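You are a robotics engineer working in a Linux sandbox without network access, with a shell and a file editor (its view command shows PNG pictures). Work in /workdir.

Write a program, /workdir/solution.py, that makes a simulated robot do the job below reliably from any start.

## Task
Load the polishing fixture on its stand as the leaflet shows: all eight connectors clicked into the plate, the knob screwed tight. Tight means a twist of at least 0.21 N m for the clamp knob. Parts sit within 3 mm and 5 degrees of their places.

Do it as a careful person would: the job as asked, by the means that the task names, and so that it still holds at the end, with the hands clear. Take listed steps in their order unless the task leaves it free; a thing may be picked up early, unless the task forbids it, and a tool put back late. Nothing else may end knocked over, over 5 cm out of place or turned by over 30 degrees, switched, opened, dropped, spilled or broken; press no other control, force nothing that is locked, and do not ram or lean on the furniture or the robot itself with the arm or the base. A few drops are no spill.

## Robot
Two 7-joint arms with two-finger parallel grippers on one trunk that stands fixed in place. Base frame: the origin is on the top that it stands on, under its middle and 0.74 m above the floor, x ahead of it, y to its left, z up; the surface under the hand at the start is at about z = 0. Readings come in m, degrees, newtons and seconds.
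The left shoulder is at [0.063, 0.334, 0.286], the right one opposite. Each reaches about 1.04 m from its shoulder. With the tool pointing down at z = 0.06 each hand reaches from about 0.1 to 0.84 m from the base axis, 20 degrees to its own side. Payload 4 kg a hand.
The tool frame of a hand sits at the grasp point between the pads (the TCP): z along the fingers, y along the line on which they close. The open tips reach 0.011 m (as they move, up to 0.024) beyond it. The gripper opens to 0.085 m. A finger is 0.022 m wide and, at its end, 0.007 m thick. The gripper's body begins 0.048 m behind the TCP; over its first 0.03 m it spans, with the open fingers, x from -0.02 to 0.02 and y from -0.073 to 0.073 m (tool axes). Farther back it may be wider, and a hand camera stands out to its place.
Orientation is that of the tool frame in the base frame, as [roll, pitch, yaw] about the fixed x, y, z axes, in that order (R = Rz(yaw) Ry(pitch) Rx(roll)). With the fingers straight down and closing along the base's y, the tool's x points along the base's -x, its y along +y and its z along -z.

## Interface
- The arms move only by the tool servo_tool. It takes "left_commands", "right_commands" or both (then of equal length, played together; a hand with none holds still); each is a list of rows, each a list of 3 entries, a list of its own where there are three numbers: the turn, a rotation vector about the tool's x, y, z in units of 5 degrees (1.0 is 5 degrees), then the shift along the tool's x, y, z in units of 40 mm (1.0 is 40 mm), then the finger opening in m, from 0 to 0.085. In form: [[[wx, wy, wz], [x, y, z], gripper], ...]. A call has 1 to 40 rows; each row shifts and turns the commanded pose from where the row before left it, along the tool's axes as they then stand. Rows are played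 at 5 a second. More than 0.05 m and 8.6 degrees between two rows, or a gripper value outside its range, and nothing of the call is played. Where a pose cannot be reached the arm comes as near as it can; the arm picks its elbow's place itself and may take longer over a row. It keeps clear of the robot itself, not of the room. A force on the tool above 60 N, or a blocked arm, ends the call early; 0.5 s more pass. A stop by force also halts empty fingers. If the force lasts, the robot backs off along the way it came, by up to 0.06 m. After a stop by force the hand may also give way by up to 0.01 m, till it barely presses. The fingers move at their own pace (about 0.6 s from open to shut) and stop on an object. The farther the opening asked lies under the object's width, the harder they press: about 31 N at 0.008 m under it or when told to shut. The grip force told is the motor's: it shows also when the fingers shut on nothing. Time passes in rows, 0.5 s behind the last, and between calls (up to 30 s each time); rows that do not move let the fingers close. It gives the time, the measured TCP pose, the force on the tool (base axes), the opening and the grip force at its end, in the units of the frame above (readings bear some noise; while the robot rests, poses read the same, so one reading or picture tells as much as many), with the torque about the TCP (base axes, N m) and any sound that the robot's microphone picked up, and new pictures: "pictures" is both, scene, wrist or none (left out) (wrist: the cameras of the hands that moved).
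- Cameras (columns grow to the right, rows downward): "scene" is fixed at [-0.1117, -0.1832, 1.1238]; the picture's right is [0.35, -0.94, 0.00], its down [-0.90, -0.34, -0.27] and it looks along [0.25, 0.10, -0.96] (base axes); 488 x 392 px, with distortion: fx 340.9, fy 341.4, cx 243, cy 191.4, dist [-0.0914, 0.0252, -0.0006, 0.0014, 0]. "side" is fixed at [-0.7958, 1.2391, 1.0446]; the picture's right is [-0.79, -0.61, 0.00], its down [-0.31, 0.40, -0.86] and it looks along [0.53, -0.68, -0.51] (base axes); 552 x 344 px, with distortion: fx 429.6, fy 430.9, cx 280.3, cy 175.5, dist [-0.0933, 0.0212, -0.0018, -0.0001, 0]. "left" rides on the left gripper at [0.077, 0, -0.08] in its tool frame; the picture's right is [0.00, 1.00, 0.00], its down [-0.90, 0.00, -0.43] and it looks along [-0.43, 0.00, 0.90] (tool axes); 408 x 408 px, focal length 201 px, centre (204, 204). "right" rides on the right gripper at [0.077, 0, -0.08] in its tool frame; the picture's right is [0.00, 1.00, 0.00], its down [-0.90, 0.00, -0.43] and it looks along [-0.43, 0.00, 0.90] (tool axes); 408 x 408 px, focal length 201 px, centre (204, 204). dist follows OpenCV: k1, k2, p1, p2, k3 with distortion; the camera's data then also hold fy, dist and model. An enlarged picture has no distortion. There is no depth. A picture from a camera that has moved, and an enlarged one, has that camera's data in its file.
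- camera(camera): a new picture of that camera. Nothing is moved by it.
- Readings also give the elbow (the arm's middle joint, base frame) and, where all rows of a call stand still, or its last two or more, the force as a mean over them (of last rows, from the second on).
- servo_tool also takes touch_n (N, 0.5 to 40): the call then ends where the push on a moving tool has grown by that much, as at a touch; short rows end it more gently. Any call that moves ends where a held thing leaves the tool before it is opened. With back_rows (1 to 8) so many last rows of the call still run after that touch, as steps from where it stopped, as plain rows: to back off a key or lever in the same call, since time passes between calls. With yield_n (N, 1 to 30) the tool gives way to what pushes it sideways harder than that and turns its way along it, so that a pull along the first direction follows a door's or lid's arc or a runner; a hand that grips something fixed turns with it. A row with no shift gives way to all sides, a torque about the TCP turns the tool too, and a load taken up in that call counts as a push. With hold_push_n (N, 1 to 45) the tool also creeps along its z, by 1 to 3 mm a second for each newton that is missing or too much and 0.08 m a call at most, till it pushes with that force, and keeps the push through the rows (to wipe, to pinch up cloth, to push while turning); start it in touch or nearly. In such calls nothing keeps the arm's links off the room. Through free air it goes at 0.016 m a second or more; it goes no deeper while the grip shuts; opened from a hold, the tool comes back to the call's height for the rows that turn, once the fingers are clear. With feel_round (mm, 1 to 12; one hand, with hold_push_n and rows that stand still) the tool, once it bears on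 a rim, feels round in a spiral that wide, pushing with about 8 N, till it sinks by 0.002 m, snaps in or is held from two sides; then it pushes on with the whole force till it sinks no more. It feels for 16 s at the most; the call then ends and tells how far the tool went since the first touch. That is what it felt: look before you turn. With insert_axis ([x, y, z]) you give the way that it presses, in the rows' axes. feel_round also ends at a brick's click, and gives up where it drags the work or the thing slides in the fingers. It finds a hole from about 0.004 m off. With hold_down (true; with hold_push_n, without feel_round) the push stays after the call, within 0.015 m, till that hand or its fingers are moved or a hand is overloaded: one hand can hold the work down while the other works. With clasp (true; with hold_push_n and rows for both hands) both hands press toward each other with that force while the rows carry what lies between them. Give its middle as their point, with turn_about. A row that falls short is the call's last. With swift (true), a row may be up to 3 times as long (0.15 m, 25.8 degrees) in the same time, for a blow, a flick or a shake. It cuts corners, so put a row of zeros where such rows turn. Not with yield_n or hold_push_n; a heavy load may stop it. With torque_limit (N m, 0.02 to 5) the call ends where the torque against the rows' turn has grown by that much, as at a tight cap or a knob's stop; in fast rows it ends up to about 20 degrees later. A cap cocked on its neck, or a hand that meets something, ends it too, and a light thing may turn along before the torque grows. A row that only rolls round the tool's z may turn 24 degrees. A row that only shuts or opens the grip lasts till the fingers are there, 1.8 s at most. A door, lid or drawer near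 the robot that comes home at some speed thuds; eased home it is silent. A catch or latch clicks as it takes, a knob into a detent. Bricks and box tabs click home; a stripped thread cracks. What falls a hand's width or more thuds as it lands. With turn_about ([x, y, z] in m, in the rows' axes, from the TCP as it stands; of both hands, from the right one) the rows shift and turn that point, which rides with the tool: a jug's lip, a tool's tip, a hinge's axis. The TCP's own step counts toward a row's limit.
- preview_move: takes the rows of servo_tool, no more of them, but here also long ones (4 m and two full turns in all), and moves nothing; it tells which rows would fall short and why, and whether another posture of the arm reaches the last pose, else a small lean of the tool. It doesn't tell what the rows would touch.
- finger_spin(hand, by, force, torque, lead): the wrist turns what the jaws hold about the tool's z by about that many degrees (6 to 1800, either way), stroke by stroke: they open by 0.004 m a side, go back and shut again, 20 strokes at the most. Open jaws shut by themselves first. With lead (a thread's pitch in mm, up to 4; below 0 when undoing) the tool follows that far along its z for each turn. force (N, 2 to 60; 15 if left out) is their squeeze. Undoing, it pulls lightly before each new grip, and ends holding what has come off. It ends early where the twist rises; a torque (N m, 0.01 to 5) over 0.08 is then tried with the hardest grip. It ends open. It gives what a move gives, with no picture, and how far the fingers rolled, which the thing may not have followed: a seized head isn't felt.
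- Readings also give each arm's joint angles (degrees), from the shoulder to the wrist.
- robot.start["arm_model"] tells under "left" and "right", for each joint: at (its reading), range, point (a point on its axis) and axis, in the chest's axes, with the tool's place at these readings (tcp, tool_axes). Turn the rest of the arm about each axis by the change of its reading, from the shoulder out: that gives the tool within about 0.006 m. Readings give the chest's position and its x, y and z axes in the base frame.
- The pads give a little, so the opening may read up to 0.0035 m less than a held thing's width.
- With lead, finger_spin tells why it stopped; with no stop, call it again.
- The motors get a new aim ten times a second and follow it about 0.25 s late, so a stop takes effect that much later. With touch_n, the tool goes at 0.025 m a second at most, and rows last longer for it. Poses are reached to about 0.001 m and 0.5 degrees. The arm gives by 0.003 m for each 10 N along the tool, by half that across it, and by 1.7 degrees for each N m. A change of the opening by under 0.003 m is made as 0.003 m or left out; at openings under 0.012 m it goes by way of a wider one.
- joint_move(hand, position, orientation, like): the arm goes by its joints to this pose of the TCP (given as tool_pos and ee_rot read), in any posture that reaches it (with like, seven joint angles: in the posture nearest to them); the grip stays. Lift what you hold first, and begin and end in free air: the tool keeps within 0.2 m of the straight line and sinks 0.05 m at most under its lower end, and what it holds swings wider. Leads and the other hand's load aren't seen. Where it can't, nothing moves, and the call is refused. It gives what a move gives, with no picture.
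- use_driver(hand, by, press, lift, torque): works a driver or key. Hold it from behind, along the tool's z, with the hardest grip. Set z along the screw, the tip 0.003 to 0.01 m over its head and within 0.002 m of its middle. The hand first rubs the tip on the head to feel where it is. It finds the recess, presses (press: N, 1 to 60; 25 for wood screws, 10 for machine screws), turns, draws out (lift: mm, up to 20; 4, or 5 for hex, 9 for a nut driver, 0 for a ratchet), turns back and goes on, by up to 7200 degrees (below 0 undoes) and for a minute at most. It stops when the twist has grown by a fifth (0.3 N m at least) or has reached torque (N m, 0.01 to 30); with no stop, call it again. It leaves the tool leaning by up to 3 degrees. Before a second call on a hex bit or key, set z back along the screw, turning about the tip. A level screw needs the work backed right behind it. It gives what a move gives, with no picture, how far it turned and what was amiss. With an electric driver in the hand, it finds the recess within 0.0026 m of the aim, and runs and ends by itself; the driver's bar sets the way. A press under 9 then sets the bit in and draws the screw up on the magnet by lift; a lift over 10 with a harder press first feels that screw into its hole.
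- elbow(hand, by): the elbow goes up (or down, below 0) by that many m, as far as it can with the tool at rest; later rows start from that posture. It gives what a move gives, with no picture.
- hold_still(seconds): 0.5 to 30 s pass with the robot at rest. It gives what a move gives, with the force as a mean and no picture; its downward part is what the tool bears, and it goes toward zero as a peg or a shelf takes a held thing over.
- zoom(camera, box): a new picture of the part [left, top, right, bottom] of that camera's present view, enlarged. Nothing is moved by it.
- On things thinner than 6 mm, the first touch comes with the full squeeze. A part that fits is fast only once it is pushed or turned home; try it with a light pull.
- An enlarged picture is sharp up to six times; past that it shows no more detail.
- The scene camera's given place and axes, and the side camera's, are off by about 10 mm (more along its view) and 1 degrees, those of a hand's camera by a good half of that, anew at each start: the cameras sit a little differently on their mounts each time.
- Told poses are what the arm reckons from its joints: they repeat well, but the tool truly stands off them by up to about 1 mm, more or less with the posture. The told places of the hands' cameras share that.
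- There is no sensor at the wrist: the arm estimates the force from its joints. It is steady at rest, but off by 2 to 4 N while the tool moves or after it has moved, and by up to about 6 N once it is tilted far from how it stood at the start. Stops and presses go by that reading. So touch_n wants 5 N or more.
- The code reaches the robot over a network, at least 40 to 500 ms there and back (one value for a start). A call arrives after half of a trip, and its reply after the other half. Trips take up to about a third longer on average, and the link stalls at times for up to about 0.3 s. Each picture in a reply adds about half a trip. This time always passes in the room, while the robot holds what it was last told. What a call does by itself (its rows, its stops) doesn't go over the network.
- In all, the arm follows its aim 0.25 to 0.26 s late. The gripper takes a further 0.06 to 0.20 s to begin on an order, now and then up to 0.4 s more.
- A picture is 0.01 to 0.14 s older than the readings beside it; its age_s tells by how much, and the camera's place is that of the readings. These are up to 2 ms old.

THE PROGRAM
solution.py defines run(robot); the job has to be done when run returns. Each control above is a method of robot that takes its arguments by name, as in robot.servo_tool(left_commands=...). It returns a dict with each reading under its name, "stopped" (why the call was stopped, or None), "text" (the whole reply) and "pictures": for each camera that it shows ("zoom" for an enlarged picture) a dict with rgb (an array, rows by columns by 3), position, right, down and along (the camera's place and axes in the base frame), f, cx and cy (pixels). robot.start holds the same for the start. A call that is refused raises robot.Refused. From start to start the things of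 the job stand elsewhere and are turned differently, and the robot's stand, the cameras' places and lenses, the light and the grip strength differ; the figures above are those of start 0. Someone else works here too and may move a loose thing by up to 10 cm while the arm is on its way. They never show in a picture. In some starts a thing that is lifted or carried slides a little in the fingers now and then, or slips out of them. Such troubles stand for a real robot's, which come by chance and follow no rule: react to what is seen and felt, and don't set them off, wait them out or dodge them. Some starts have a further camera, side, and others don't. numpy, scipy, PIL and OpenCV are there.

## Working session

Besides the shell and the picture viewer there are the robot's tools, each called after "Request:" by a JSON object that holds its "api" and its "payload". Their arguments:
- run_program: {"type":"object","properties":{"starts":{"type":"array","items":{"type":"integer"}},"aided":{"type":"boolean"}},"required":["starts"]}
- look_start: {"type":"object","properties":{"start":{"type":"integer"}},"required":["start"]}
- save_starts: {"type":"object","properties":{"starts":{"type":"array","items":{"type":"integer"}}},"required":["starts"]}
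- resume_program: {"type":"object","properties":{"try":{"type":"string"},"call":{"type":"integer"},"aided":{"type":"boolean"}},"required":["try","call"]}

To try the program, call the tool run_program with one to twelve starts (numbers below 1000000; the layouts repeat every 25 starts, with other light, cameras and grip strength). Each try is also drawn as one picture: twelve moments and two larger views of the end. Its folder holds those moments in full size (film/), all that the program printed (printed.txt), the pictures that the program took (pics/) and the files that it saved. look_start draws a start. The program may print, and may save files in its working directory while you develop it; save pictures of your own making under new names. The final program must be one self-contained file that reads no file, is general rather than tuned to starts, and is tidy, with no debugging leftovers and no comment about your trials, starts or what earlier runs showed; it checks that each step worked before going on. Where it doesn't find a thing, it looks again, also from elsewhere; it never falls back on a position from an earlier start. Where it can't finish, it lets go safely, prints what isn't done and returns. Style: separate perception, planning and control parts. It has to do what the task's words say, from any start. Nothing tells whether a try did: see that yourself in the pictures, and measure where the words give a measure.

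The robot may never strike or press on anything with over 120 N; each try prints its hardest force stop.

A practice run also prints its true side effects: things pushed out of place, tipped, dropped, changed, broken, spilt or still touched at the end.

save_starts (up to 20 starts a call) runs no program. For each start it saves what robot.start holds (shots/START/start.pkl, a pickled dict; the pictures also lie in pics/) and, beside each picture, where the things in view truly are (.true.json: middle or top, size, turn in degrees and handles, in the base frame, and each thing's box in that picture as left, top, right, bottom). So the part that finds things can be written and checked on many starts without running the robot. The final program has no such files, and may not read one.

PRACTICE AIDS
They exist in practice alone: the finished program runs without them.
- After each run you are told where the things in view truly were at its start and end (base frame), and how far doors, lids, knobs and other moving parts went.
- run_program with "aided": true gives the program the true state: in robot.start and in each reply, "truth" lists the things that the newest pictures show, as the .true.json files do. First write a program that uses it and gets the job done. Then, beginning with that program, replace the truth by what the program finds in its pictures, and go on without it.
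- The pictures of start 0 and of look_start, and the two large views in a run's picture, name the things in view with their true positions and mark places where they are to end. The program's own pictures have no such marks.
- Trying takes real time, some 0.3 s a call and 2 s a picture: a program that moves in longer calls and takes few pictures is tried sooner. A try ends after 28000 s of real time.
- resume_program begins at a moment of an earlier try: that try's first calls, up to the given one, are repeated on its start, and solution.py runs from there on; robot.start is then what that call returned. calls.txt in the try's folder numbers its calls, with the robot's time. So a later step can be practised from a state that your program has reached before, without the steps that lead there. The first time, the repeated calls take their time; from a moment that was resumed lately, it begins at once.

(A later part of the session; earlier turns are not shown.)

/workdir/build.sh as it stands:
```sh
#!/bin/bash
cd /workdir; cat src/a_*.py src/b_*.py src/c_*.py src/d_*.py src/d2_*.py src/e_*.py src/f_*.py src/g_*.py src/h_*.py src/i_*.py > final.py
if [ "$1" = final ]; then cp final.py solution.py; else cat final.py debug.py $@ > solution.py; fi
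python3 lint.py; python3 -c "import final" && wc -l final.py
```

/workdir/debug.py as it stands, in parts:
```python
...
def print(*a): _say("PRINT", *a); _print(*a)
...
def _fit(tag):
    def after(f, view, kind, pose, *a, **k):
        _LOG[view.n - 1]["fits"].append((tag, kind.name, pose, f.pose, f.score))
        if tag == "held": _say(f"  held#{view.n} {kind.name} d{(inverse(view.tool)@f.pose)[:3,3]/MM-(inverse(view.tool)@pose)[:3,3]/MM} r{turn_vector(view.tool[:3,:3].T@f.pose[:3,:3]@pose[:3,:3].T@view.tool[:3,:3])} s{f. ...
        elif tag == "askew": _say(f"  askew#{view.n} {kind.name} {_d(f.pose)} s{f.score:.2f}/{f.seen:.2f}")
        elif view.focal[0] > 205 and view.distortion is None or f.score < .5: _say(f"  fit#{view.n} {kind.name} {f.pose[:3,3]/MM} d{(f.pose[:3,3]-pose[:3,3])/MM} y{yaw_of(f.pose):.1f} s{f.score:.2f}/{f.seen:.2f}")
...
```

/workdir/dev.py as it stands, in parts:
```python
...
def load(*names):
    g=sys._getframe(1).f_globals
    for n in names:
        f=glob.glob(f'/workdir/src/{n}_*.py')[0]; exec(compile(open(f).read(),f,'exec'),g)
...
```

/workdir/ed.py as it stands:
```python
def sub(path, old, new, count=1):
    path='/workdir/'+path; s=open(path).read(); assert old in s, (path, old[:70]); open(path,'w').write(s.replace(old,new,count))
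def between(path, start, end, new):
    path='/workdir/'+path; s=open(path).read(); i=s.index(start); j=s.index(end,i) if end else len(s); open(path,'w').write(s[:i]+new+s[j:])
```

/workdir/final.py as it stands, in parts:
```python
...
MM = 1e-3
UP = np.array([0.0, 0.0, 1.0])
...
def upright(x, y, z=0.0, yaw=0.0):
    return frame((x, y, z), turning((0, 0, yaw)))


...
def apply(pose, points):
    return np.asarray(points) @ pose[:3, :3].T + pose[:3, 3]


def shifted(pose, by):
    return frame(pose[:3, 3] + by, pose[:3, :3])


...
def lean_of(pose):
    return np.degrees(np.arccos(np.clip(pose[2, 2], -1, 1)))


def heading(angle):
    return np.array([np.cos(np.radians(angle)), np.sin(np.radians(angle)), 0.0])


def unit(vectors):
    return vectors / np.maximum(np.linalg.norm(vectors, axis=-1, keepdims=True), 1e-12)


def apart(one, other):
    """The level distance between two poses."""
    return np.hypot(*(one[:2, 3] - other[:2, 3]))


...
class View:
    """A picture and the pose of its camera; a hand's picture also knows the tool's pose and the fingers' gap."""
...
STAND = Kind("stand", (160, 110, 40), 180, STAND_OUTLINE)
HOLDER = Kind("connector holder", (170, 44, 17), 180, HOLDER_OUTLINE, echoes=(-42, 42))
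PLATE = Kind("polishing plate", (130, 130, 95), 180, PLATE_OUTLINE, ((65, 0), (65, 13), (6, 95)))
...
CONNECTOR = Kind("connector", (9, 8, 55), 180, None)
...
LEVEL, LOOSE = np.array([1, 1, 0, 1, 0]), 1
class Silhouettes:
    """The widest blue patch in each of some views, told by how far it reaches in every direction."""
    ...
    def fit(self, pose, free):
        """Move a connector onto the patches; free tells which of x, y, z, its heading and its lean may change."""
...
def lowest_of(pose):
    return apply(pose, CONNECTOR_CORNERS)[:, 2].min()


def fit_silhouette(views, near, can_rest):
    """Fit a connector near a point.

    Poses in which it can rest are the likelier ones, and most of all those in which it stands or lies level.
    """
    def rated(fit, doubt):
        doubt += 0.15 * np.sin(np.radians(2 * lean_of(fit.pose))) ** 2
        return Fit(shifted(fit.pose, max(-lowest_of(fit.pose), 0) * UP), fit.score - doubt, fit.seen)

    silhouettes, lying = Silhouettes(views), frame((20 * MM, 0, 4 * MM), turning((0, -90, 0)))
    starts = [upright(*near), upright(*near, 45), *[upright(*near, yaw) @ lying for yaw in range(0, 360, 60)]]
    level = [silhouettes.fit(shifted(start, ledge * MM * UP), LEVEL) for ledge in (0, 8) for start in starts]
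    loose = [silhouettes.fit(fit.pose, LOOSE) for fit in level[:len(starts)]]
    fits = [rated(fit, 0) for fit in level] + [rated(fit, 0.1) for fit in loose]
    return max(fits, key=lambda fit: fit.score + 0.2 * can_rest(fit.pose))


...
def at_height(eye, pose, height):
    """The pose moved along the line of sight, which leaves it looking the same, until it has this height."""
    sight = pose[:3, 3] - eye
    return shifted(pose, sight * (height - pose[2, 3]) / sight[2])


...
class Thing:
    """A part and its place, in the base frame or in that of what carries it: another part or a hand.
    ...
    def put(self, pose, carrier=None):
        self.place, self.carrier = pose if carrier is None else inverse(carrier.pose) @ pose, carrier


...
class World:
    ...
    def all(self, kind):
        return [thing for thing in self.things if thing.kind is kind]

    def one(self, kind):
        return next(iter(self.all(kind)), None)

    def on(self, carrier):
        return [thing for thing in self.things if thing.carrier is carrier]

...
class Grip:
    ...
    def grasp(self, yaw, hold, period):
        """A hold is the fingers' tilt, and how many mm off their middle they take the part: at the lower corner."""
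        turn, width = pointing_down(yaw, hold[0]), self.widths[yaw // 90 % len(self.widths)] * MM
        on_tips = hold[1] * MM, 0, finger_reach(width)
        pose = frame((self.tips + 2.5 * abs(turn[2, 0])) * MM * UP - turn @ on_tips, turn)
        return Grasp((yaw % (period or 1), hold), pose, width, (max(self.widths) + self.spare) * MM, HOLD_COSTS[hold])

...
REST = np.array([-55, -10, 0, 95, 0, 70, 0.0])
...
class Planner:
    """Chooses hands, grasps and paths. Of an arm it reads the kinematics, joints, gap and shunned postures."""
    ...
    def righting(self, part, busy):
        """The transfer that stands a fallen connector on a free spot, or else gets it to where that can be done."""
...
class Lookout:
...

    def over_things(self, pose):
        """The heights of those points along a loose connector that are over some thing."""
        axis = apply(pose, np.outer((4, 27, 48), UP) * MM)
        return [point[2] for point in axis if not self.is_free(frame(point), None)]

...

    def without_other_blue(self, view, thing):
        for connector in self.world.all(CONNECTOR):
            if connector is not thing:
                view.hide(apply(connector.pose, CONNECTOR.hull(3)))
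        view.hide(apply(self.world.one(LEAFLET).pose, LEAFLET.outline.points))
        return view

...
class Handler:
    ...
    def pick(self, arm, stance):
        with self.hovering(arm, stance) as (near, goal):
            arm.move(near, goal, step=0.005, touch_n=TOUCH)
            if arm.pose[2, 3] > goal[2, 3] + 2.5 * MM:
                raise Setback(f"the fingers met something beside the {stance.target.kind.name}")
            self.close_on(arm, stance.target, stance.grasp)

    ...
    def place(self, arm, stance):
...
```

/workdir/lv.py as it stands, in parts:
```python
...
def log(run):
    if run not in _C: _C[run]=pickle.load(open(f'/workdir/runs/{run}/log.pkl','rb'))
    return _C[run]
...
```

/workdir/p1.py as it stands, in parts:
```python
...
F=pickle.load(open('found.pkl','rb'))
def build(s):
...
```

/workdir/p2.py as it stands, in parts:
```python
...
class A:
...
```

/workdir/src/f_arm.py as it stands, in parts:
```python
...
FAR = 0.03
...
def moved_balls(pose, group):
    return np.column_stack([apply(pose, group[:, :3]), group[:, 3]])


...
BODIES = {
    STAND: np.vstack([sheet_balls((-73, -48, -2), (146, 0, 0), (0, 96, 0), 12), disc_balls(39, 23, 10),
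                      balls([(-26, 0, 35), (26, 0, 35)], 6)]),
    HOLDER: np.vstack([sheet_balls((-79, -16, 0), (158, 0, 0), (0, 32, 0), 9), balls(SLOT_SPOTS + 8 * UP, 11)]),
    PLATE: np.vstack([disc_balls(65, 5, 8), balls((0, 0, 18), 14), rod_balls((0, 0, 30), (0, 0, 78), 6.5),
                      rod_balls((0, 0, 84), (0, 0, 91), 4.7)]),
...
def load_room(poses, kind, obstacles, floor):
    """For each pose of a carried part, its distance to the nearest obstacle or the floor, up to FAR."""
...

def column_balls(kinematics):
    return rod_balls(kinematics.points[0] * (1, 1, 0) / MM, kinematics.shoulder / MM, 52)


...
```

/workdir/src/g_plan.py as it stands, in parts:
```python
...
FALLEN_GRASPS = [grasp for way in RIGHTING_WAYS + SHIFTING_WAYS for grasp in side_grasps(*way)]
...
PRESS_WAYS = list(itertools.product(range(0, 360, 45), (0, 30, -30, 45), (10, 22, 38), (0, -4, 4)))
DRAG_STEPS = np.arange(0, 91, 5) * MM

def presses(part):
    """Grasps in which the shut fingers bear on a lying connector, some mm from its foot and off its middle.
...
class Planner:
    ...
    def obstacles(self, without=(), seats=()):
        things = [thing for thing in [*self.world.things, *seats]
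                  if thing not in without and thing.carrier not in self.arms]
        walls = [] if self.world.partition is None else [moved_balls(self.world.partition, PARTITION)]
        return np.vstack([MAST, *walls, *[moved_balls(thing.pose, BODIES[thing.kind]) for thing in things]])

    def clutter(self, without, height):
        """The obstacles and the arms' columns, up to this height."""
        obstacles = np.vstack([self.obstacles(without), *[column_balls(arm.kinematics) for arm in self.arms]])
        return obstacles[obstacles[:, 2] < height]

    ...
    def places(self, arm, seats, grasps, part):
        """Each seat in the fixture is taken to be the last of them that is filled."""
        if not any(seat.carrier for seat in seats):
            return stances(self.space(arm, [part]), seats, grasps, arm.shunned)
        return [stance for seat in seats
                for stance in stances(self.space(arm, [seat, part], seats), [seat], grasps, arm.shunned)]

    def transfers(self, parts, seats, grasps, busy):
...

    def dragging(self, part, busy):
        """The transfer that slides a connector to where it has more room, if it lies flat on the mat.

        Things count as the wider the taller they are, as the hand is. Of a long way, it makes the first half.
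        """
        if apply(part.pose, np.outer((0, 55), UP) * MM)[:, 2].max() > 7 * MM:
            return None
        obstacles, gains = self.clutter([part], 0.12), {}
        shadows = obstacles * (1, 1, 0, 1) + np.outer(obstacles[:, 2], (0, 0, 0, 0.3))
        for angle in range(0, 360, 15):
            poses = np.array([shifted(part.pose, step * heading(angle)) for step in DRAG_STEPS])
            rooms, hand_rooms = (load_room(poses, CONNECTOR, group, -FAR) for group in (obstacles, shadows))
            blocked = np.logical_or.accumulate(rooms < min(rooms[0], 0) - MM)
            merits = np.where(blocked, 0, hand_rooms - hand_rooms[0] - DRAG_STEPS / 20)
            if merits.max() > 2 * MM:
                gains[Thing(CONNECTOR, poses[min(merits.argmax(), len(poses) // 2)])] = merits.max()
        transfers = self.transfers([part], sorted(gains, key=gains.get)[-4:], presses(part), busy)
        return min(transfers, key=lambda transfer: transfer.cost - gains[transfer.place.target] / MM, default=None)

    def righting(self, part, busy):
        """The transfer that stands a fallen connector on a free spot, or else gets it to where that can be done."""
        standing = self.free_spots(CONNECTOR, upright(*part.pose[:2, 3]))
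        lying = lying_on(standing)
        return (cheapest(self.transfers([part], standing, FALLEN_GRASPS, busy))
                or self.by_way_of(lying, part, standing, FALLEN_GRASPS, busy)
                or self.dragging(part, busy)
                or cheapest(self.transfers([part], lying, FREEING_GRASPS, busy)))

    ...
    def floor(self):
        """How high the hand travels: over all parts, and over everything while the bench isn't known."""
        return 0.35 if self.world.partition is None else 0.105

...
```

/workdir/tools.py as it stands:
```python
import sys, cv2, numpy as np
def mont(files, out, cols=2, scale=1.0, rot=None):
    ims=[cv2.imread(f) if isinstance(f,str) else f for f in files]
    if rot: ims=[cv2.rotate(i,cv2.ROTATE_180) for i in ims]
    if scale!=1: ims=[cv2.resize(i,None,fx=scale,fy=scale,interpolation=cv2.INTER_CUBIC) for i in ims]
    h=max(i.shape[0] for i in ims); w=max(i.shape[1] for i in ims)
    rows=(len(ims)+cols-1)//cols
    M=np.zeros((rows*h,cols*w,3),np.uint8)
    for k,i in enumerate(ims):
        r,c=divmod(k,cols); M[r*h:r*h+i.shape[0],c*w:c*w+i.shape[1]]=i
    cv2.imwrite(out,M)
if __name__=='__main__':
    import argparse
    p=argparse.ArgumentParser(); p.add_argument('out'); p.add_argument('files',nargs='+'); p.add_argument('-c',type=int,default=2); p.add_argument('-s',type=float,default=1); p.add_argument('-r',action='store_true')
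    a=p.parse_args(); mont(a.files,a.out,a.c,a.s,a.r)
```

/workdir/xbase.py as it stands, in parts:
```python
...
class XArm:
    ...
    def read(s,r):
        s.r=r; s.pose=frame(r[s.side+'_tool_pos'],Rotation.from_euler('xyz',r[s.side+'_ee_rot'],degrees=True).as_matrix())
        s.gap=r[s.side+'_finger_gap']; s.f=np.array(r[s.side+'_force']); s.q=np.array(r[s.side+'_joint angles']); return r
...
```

```bash
cd /workdir; head -20 p2.py; cat > s6.py <<'EOF'
from p2 import *
import lv
from lv import log, view_of
load('h','i') if 0 else None
st,W,K=build(6); arms=[A(sd,K[sd],REST) for sd in K]; P=Planner(W,arms); S,PL=W.one(STAND),W.one(PLATE)
for a in arms: a.gap=.017
PL.put(S.pose@upright(0,0,.03),S)
H=min(W.all(HOLDER),key=lambda h:apart(h.pose,upright(.239,-.193))); cons=sorted(W.on(H),key=lambda c:-c.pose[1,3])
cons[0].put(upright(.272,-.045,.0335),PL); c=cons[1]
import final as F
class L: pass
lk=L(); lk.world=W
for n in ('is_free','over_things','can_rest','without_other_blue'):
    import types; f=getattr(F.Lookout,n); setattr(lk,n,types.MethodType(types.FunctionType(f.__code__,globals()),lk))
LG=log('041_start106')
def V(n):
    e=LG[n-1]; pic=dict(e['pic'],rgb=cv2.imdecode(np.frombuffer(e['jpg'],np.uint8),1)[...,::-1]); return lk.without_other_blue(View(pic,e['pose'],e['tool'],e['gap']),c)
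def d(p): return f"mid{apply(p,(0,0,.0275))/MM} lean{lean_of(p):.0f} dir{np.degrees(np.arctan2(p[1,2],p[0,2])):.1f}"
for a,b in ((45,36),(45,42),(42,36),(57,51)):
    t0=time.time(); v=V(a); f=fit_silhouette([v,V(b)],np.array([.228,-.098,0]),lk.can_rest); afl=0 if lk.over_things(f.pose) else lowest_of(f.pose)
    pose=at_height(v.eye,f.pose,f.pose[2,3]-afl); print(a,b,d(f.pose),f"{f.score:.2f}/{f.seen:.2f}",'->',d(pose),f"{time.time()-t0:.1f}s")
    if a==45 and b==42: first=pose
for ns,p in (((47,48),first),((59,60,62,63,65,66),pose)):
    for n in ns:
        f=Silhouettes([V(n)]).fit(p,LEVEL); print(n,d(f.pose),f"{f.score:.2f}/{f.seen:.2f}"); p=f.pose
c.put(first)
for k in range(4):
    t=P.righting(c,None)
    if not t: print(None); break
    print(t.arm.side,t.pick.grasp.way,t.pick.grasp.width,(t.place.target.pose-c.pose)[:3,3]/MM)
    if t.pick.grasp.width: break
    c.put(t.place.target.pose)
EOF
timeout 550 python3 s6.py
```

```text
from p1 import *
class A:
    def __init__(s,side,k,q): s.side,s.kinematics,s.joints,s.gap,s.shunned=side,k,np.array(q),.085,[]
    @property
    def pose(s): return s.kinematics.forward(s.joints[None])[0][0]
def at_bottom(arm,stance):
    q=arm.kinematics.postures((stance.target.pose@stance.grasp.pose)[None])[0]
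    return q[np.nanargmin(np.abs(q-stance.joints).max(axis=1))]
def sim(s,verbose=True):
    st,W,K=build(s); arms=[A(sd,K[sd],st[sd+'_joint angles']) for sd in K]; P=Planner(W,arms); busy=None; line=''; T=0; t00=time.time()
    S,PL=W.one(STAND),W.one(PLATE); out=[]; n=[0,0,0]; helps=[]
    def go(arm,q):
        nonlocal T
        t0=time.time(); p=P.path(arm,q)
        if p is None: arm.joints=q; return 'NOPATH'
        d=sum(travel_time(a,b)+.7 for a,b in zip([arm.joints]+p,p)); T+=d; arm.joints=q
        return f"{len(p)}:{d:.0f}"+(f"({time.time()-t0:.0f}s)" if time.time()-t0>1 else '')
    def move(things,seats):
        nonlocal busy
        while seats:Traceback (most recent call last):
  File "/workdir/s6.py", line 20, in <module>
    t0=time.time(); v=V(a); f=fit_silhouette([v,V(b)],np.array([.228,-.098,0]),lk.can_rest); afl=0 if lk.over_things(f.pose) else lowest_of(f.pose)
                              ^^^^^^^^^^^^^^
NameError: name 'fit_silhouette' is not defined
```

```bash
cd /workdir; head -5 p1.py; grep -n "def load" -A8 dev.py; sed -i "s/^load('h','i') if 0 else None/exec(open('src\/d2_conn.py').read())/" s6.py; timeout 550 python3 s6.py
```

```text
from dev import *
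from lay import truth
load('a','b','c','d','e','f','g'); G=globals()
F=pickle.load(open('found.pkl','rb'))
def build(s):
5:def load(*names):
6-    g=sys._getframe(1).f_globals
7-    for n in names:
8-        f=glob.glob(f'/workdir/src/{n}_*.py')[0]; exec(compile(open(f).read(),f,'exec'),g)
9-def draw(g,view,outline,pose,w=2,scale=1.0,im=None):
10-    im=cv2.resize(np.clip(view.image[...,::-1],0,255).astype(np.uint8),None,fx=scale,fy=scale,interpolation=cv2.INTER_CUBIC) if im is None else im
11-    i,n,f,ok=g['find_edges'](view,outline,pose,w); p=view.project(g['apply'](pose,outline.points[i]))
12-    good=ok&(np.abs(np.sum((p-f)*n,1))<.8)
13-    for a,o in zip(p,good): cv2.circle(im,tuple(np.round(((a+.5)*scale-.5)*16).astype(int)),16,(0,255,0) if o else (0,0,255),-1,cv2.LINE_AA,4)
45 36 mid[ 223.88 -100.06    4.5 ] lean90 dir-162.9 0.70/0.75 -> mid[ 223.88 -100.06    4.5 ] lean90 dir-162.9 2.0s
45 42 mid[223.98 -99.95   4.5 ] lean90 dir-163.0 0.68/0.75 -> mid[223.98 -99.95   4.5 ] lean90 dir-163.0 3.2s
42 36 mid[224.29 -99.32   4.5 ] lean90 dir-162.9 0.42/0.50 -> mid[224.29 -99.32   4.5 ] lean90 dir-162.9 3.1s
57 51 mid[ 220.13 -100.04    4.5 ] lean90 dir-162.9 0.83/1.00 -> mid[ 220.13 -100.04    4.5 ] lean90 dir-162.9 1.8s
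47 mid[224.28 -99.1    4.5 ] lean90 dir-163.0 0.96/1.00
48 mid[224.22 -98.19   4.5 ] lean90 dir-164.9 0.49/0.50
59 mid[ 220.17 -100.38    4.5 ] lean90 dir-162.8 1.00/1.00
60 mid[ 219.73 -100.22    4.5 ] lean90 dir-162.8 0.99/1.00
62 mid[ 221.14 -100.75    4.5 ] lean90 dir-165.1 1.00/1.00
63 mid[221.11 -99.85   4.5 ] lean90 dir-165.1 1.00/1.00
65 mid[ 221.28 -100.83    4.5 ] lean90 dir-165.4 1.00/1.00
66 mid[220.74 -99.88   4.5 ] lean90 dir-165.1 1.00/1.00
right (180, 0, 10, 0) 0 [-4.83  1.29  0.  ]
None
```

```bash
cd /workdir; cat >> s6.py <<'EOF'
c.put(first); obstacles=P.clutter([c],.12); shadows = obstacles * (1, 1, 0, 1) + np.outer(obstacles[:, 2], (0, 0, 0, 0.3))
print(CONNECTOR.radius)
def ball_room(poses,obs):
    b=np.array([moved_balls(p,BODIES[CONNECTOR]) for p in poses]); return (np.linalg.norm(b[:,:,None,:3]-obs[:,:3],axis=-1)-b[:,:,None,3]-obs[:,3]).min(axis=(1,2))
for ang in (-15,-7.5,0,7.5,15):
    poses=np.array([shifted(c.pose,x*heading(ang)) for x in DRAG_STEPS[::2]])
    print(ang,(load_room(poses,CONNECTOR,obstacles,-FAR)*1e3).round(),(ball_room(poses,obstacles)*1e3).round(),(load_room(poses,CONNECTOR,shadows,-FAR)*1e3).round())
EOF
timeout 550 python3 s6.py | tail -7; grep -n "def moved_balls" -A4 src/f_arm.py
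```

```text
None
0.006020797289396148
-15 [-1. -6. -9. -9. -9. -9. -1.  7. 17. 26.] [ 1. -3. -6. -8. -7. -5. -1.  8. 18. 26.] [-1. -6. -9. -9. -9. -9. -1.  7. 17. 26.]
-7.5 [-1. -5. -7. -9. -9. -9.  0. 10. 19. 23.] [ 1. -2. -4. -6. -7. -7.  2. 11. 19. 23.] [-1. -5. -7. -9. -9. -9.  0. 10. 19. 23.]
0 [-1. -4. -5. -6. -7. -7.  3.  6.  9. 12.] [ 1. -1. -2. -3. -3. -4.  3.  7.  9. 14.] [-1. -4. -5. -6. -7. -7.  3.  6.  9. 12.]
7.5 [-1. -3. -3. -2. -2. -3. -4. -2. -1.  1.] [ 1.  0.  1.  1. -1. -1. -3. -2. -0.  3.] [-1. -3. -3. -2. -2. -3. -4. -2. -1.  1.]
15 [ -1.  -2.  -2.  -3.  -7.  -7. -10. -10.  -9.  -9.] [  1.   1.  -1.  -3.  -6.  -6. -10.  -9.  -8.  -7.] [ -1.  -2.  -2.  -3.  -7.  -7. -11. -10. -10. -10.]
111:def moved_balls(pose, group):
112-    return np.column_stack([apply(pose, group[:, :3]), group[:, 3]])
113-
114-
115-def leaflet_balls():
```

```bash
cd /workdir; cat > t.py <<'EOF'
from ed import *
sub('src/f_arm.py', '''def column_balls(''', '''def body_room(poses, kind, obstacles):
    """Like load_room, but closer to the part's shape, and heedless of the floor."""
    bodies = np.array([moved_balls(pose, BODIES[kind]) for pose in poses])[:, :, None]
    rooms = np.linalg.norm(bodies[..., :3] - obstacles[:, :3], axis=-1) - bodies[..., 3] - obstacles[:, 3]
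    return rooms.min(axis=(1, 2), initial=FAR)


def column_balls(''')
sub('src/g_plan.py', '''            rooms, hand_rooms = (load_room(poses, CONNECTOR, group, -FAR) for group in (obstacles, shadows))
            blocked = np.logical_or.accumulate(rooms < min(rooms[0], 0) - MM)
            merits = np.where(blocked, 0, hand_rooms - hand_rooms[0] - DRAG_STEPS / 20)
''', '''            rooms, hand_rooms = body_room(poses, CONNECTOR, obstacles), load_room(poses, CONNECTOR, shadows, -FAR)
            brushing = np.maximum.accumulate(np.maximum(min(rooms[0], 0) - rooms, 0))
            merits = np.where(brushing > 4.5 * MM, 0, hand_rooms - hand_rooms[0] - brushing - DRAG_STEPS / 20)
''')
EOF
python3 t.py; ./build.sh | tail -3; timeout 300 python3 s6.py | sed -n 13,17p; timeout 200 python3 p8.py c; nproc
```

```text
long lines []
DUPLICATES []
2392 final.py
right (180, 0, 10, 0) 0 [-4.83  1.29  0.  ]
None
0.006020797289396148
-15 [-1. -6. -9. -9. -9. -9. -1.  7. 17. 26.] [ 1. -3. -6. -8. -7. -5. -1.  8. 18. 26.] [-1. -6. -9. -9. -9. -9. -1.  7. 17. 26.]
-7.5 [-1. -5. -7. -9. -9. -9.  0. 10. 19. 23.] [ 1. -2. -4. -6. -7. -7.  2. 11. 19. 23.] [-1. -5. -7. -9. -9. -9.  0. 10. 19. 23.]
7 (True, [((270, 0, 10, -4), 40, '4s'), 'end'])
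18 (True, [((315, -30, 38, 0), 45, '2s')])
18 (True, [((180, 0, 22, 4), 40, '4s')])
2
```

```bash
cd /workdir; cat >> s6.py <<'EOF'
c.put(first); gains={}
for angle in range(0, 360, 15):
    poses = np.array([shifted(c.pose, step * heading(angle)) for step in DRAG_STEPS])
    rooms, hand_rooms = body_room(poses, CONNECTOR, obstacles), load_room(poses, CONNECTOR, shadows, -FAR)
    brushing = np.maximum.accumulate(np.maximum(min(rooms[0], 0) - rooms, 0))
    merits = np.where(brushing > 4.5 * MM, 0, hand_rooms - hand_rooms[0] - brushing - DRAG_STEPS / 20)
    if merits.max()>0:
        th=Thing(CONNECTOR,poses[min(merits.argmax(),9)]); tr=P.transfers([c],[th],presses(c),None)
        print(angle,merits.argmax()*5,round(merits.max()*1e3,1),round(brushing[merits.argmax()]*1e3,1),[(t.arm.side,t.pick.grasp.way,round(t.cost)) for t in tr])
EOF
timeout 300 python3 s6.py | tail -8
```

```text
45 5 0.4 0.0 [('left', (180, 0, 22, 0), 29), ('right', (180, 0, 22, 0), 29)]
90 5 0.4 0.0 [('left', (0, 0, 22, 0), 32), ('right', (180, 0, 10, 0), 34)]
105 5 1.1 0.0 [('left', (180, 0, 22, 0), 32), ('right', (180, 0, 22, 0), 32)]
120 5 1.2 0.0 [('left', (0, 0, 10, 0), 30), ('right', (180, 0, 22, 0), 31)]
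135 5 1.6 0.0 [('left', (180, 0, 38, -4), 30), ('right', (180, 0, 38, -4), 29)]
150 5 2.3 0.0 [('left', (0, 0, 10, 0), 29), ('right', (0, 0, 10, 0), 31)]
165 5 2.3 0.0 [('left', (0, 0, 10, 0), 26), ('right', (180, 0, 10, 0), 26)]
180 5 1.1 0.0 [('left', (180, 0, 10, 0), 25), ('right', (180, 0, 10, 0), 24)]
```

```bash
cd /workdir; sed -i 's/brushing > 4.5 \* MM/brushing > 6 * MM/' src/g_plan.py s6.py; ./build.sh | tail -3; timeout 300 python3 s6.py | sed -n '13,16p;22,$p'
```

```text
long lines []
DUPLICATES []
2392 final.py
right (180, 0, 10, 0) 0 [-4.83  1.29  0.  ]
None
0.006020797289396148
-15 [-1. -6. -9. -9. -9. -9. -1.  7. 17. 26.] [ 1. -3. -6. -8. -7. -5. -1.  8. 18. 26.] [-1. -6. -9. -9. -9. -9. -1.  7. 17. 26.]
30 5 0.8 0.0 [('left', (180, 0, 10, 0), 29), ('right', (180, 0, 10, 0), 29)]
45 5 0.4 0.0 [('left', (0, 0, 22, 0), 29), ('right', (0, 0, 22, 0), 31)]
90 5 0.4 0.0 [('left', (180, 0, 22, 0), 33), ('right', (180, 0, 22, 0), 33)]
105 5 1.1 0.0 [('left', (0, 0, 10, 0), 30), ('right', (0, 0, 10, 0), 32)]
120 5 1.2 0.0 [('left', (180, 0, 38, -4), 31), ('right', (180, 0, 38, -4), 31)]
135 5 1.6 0.0 [('left', (0, 0, 10, 0), 30), ('right', (0, 0, 10, 0), 33)]
150 5 2.3 0.0 [('left', (0, 0, 10, 0), 28), ('right', (180, 0, 10, 0), 28)]
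165 5 2.3 0.0 [('left', (180, 0, 10, 0), 26), ('right', (180, 0, 10, 0), 25)]
180 5 1.1 0.0 [('left', (180, 0, 10, 0), 25), ('right', (180, 0, 10, 0), 24)]
```

```bash
cd /workdir; timeout 300 python3 s6.py | sed -n '21,23p' | cut -c1-200
```

```text
0 90 4.7 4.5 [('left', (90, -30, 10, 0), 36), ('right', (135, -30, 10, 0), 37)]
30 5 0.8 0.0 [('left', (180, 0, 10, 0), 29), ('right', (180, 0, 10, 0), 29)]
45 5 0.4 0.0 [('left', (0, 0, 22, 0), 29), ('right', (0, 0, 22, 0), 31)]
```

```bash
cd /workdir; cat > t.py <<'EOF'
from ed import *
between('src/g_plan.py', '    def dragging(', '    def righting(', '''    def roomier_spots(self, part):
        """The spots to which a lying connector can be slid, brushing things at most, and the room that it gains.

        Things count as the wider the taller they are, as the hand is.
        """
        obstacles, gains = self.clutter([part], 0.12), {}
        shadows = obstacles * (1, 1, 0, 1) + np.outer(obstacles[:, 2], (0, 0, 0, 0.3))
        for angle in range(0, 360, 15):
            poses = np.array([shifted(part.pose, step * heading(angle)) for step in DRAG_STEPS])
            rooms, hand_rooms = body_room(poses, CONNECTOR, obstacles), load_room(poses, CONNECTOR, shadows, -FAR)
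            brushing = np.maximum.accumulate(np.maximum(min(rooms[0], 0) - rooms, 0))
            merits = np.where(brushing > 6 * MM, 0, hand_rooms - hand_rooms[0] - brushing - DRAG_STEPS / 20)
            if merits.max() > 2 * MM:
                gains[Thing(CONNECTOR, poses[merits.argmax()])] = merits.max()
        return gains

    def dragging(self, part, busy):
        """The transfer that slides a connector which lies flat on the mat towards more room, best to be grasped in."""
        if apply(part.pose, np.outer((0, 55), UP) * MM)[:, 2].max() > 7 * MM:
            return None
        gains, merits = self.roomier_spots(part), {}
        for spot in sorted(gains, key=gains.get)[-4:]:
            way = (spot.pose - part.pose)[:3, 3]
            stop = Thing(CONNECTOR, shifted(part.pose, unit(way) * min(np.linalg.norm(way), LONGEST_DRAG)))
            can_be_grasped = any(self.places(arm, [spot], FALLEN_GRASPS, part) for arm in self.arms)
            merits[stop] = gains[spot] / MM + 20 * can_be_grasped
        transfers = self.transfers([part], list(merits), presses(part), busy)
        return min(transfers, key=lambda transfer: transfer.cost - merits[transfer.place.target], default=None)

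''')
sub('src/g_plan.py', 'DRAG_STEPS = np.arange(0, 91, 5) * MM', 'DRAG_STEPS, LONGEST_DRAG = np.arange(0, 91, 5) * MM, 45 * MM')
EOF
python3 t.py; ./build.sh | tail -3; timeout 300 python3 s6.py | sed -n '13,16p' | cut -c1-200;  timeout 200 python3 p8.py c
```

```text
long lines []
DUPLICATES []
2402 final.py
left (90, 0, 10, 0) 0 [45.  0.  0.]
left (75, 12) 0.008 [60.  47.  -0.5]
0.006020797289396148
-15 [-1. -6. -9. -9. -9. -9. -1.  7. 17. 26.] [ 1. -3. -6. -8. -7. -5. -1.  8. 18. 26.] [-1. -6. -9. -9. -9. -9. -1.  7. 17. 26.]
7 (True, [((270, 0, 10, -4), 40, '3s'), 'end'])
18 (True, [((315, -30, 38, 0), 45, '2s')])
18 (True, [((180, 0, 22, 4), 40, '4s')])
```

```bash
cd /workdir; (timeout 560 python3 p8.py "range(0,20,2)" > p5a.txt 2>&1 &) ; timeout 560 python3 p8.py "range(1,20,2)" > p5b.txt 2>&1; sleep 5; cut -c1-200 p5a.txt p5b.txt; sed -n 68,76p runs/041_start106/calls.txt | cut -c1-150
```

```text
2 conne False [((45, 0, 10, -4), 20, '2s'), 'end'] [ 0.2 -0.3]
10 conne True [((225, 0, 10, 0), 45, '5s'), ((45, 0, 10, 0), 45, '7s')] [ 0.4  -0.33]
10 conne False ['end'] [ 0.13 -0.34]
120 [0.98 0.11]
5 stand False [((270, 0, 10, 0), 10, '4s'), 'end'] [ 0.33 -0.27]
5 conne True [((90, -30, 22, 0), 45, '4s'), ((45, -30, 10, 0), 25, '7s')] [ 0.15 -0.27]
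5 conne True [((90, 45, 10, 0), 45, '3s'), ((270, -30, 10, 0), 30, '4s')] [ 0.13 -0.29]
5 stand False ['end'] [ 0.33 -0.21]
9 conne False ['end'] [ 0.38 -0.17]
13 conne False ['end'] [0.05 0.03]
120 [0.97 0.15]
68 108.4 s zoom
69 111.8 s servo_tool
70 113.5 s servo_tool
71 116.0 s servo_tool
72 118.1 s joint_move
73 119.6 s servo_tool
74 121.6 s joint_move
75 122.0 s camera
76 122.7 s camera
```

```bash
cd /workdir; sed -i "s#glob.glob(f'/workdir/src/{n}_\*.py')#glob.glob(f'/workdir/{__import__(\"os\").environ.get(\"SRC\",\"src\")}/{n}_*.py')#" dev.py; grep -n glob.glob dev.py; (SRC=old/src_041 timeout 560 python3 p8.py "range(0,20,2)" > s2a.txt 2>&1 &) ; SRC=old/src_041 timeout 560 python3 p8.py "range(1,20,2)" > s2b.txt 2>&1; sleep 8; cut -c1-200 s2a.txt s2b.txt
```

```text
8:        f=glob.glob(f'/workdir/{__import__("os").environ.get("SRC","src")}/{n}_*.py')[0]; exec(compile(open(f).read(),f,'exec'),g)
2 conne False [((45, 0, 10, -4), 20, '2s'), 'end'] [ 0.2 -0.3]
10 conne True [((225, 0, 10, 0), 45, '3s'), ((45, 0, 10, 0), 45, '3s')] [ 0.4  -0.33]
10 conne False ['end'] [ 0.13 -0.34]
120 [0.98 0.11]
5 stand False [((270, 0, 10, 0), 10, '3s'), 'end'] [ 0.33 -0.27]
5 conne False [((225, 45, 38, 4), 15, '1s'), 'end'] [ 0.12 -0.37]
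5 conne True [((90, 45, 22, -4), 45, '2s'), ((135, 0, 10, 0), 40, '4s')] [ 0.13 -0.29]
5 stand False ['end'] [ 0.33 -0.21]
9 conne False ['end'] [ 0.38 -0.17]
13 conne False ['end'] [0.05 0.03]
120 [0.96 0.15]
```

```bash
cd /workdir; ./build.sh | tail -3; python3 lint.py 2>&1 | tail -5; cp solution.py old/solution_042.py; cp -r src old/src_042; python3 -c "import ast;ast.parse(open('solution.py').read())"; python3 -m pyflakes final.py 2>&1 | head
```

```text
long lines []
DUPLICATES []
2402 final.py
unused globals ['end_grasps', 'side_grasps']
unknown attrs {'x': 734}
unused attrs []
long lines []
DUPLICATES []
python3.13: No module named pyflakes
```

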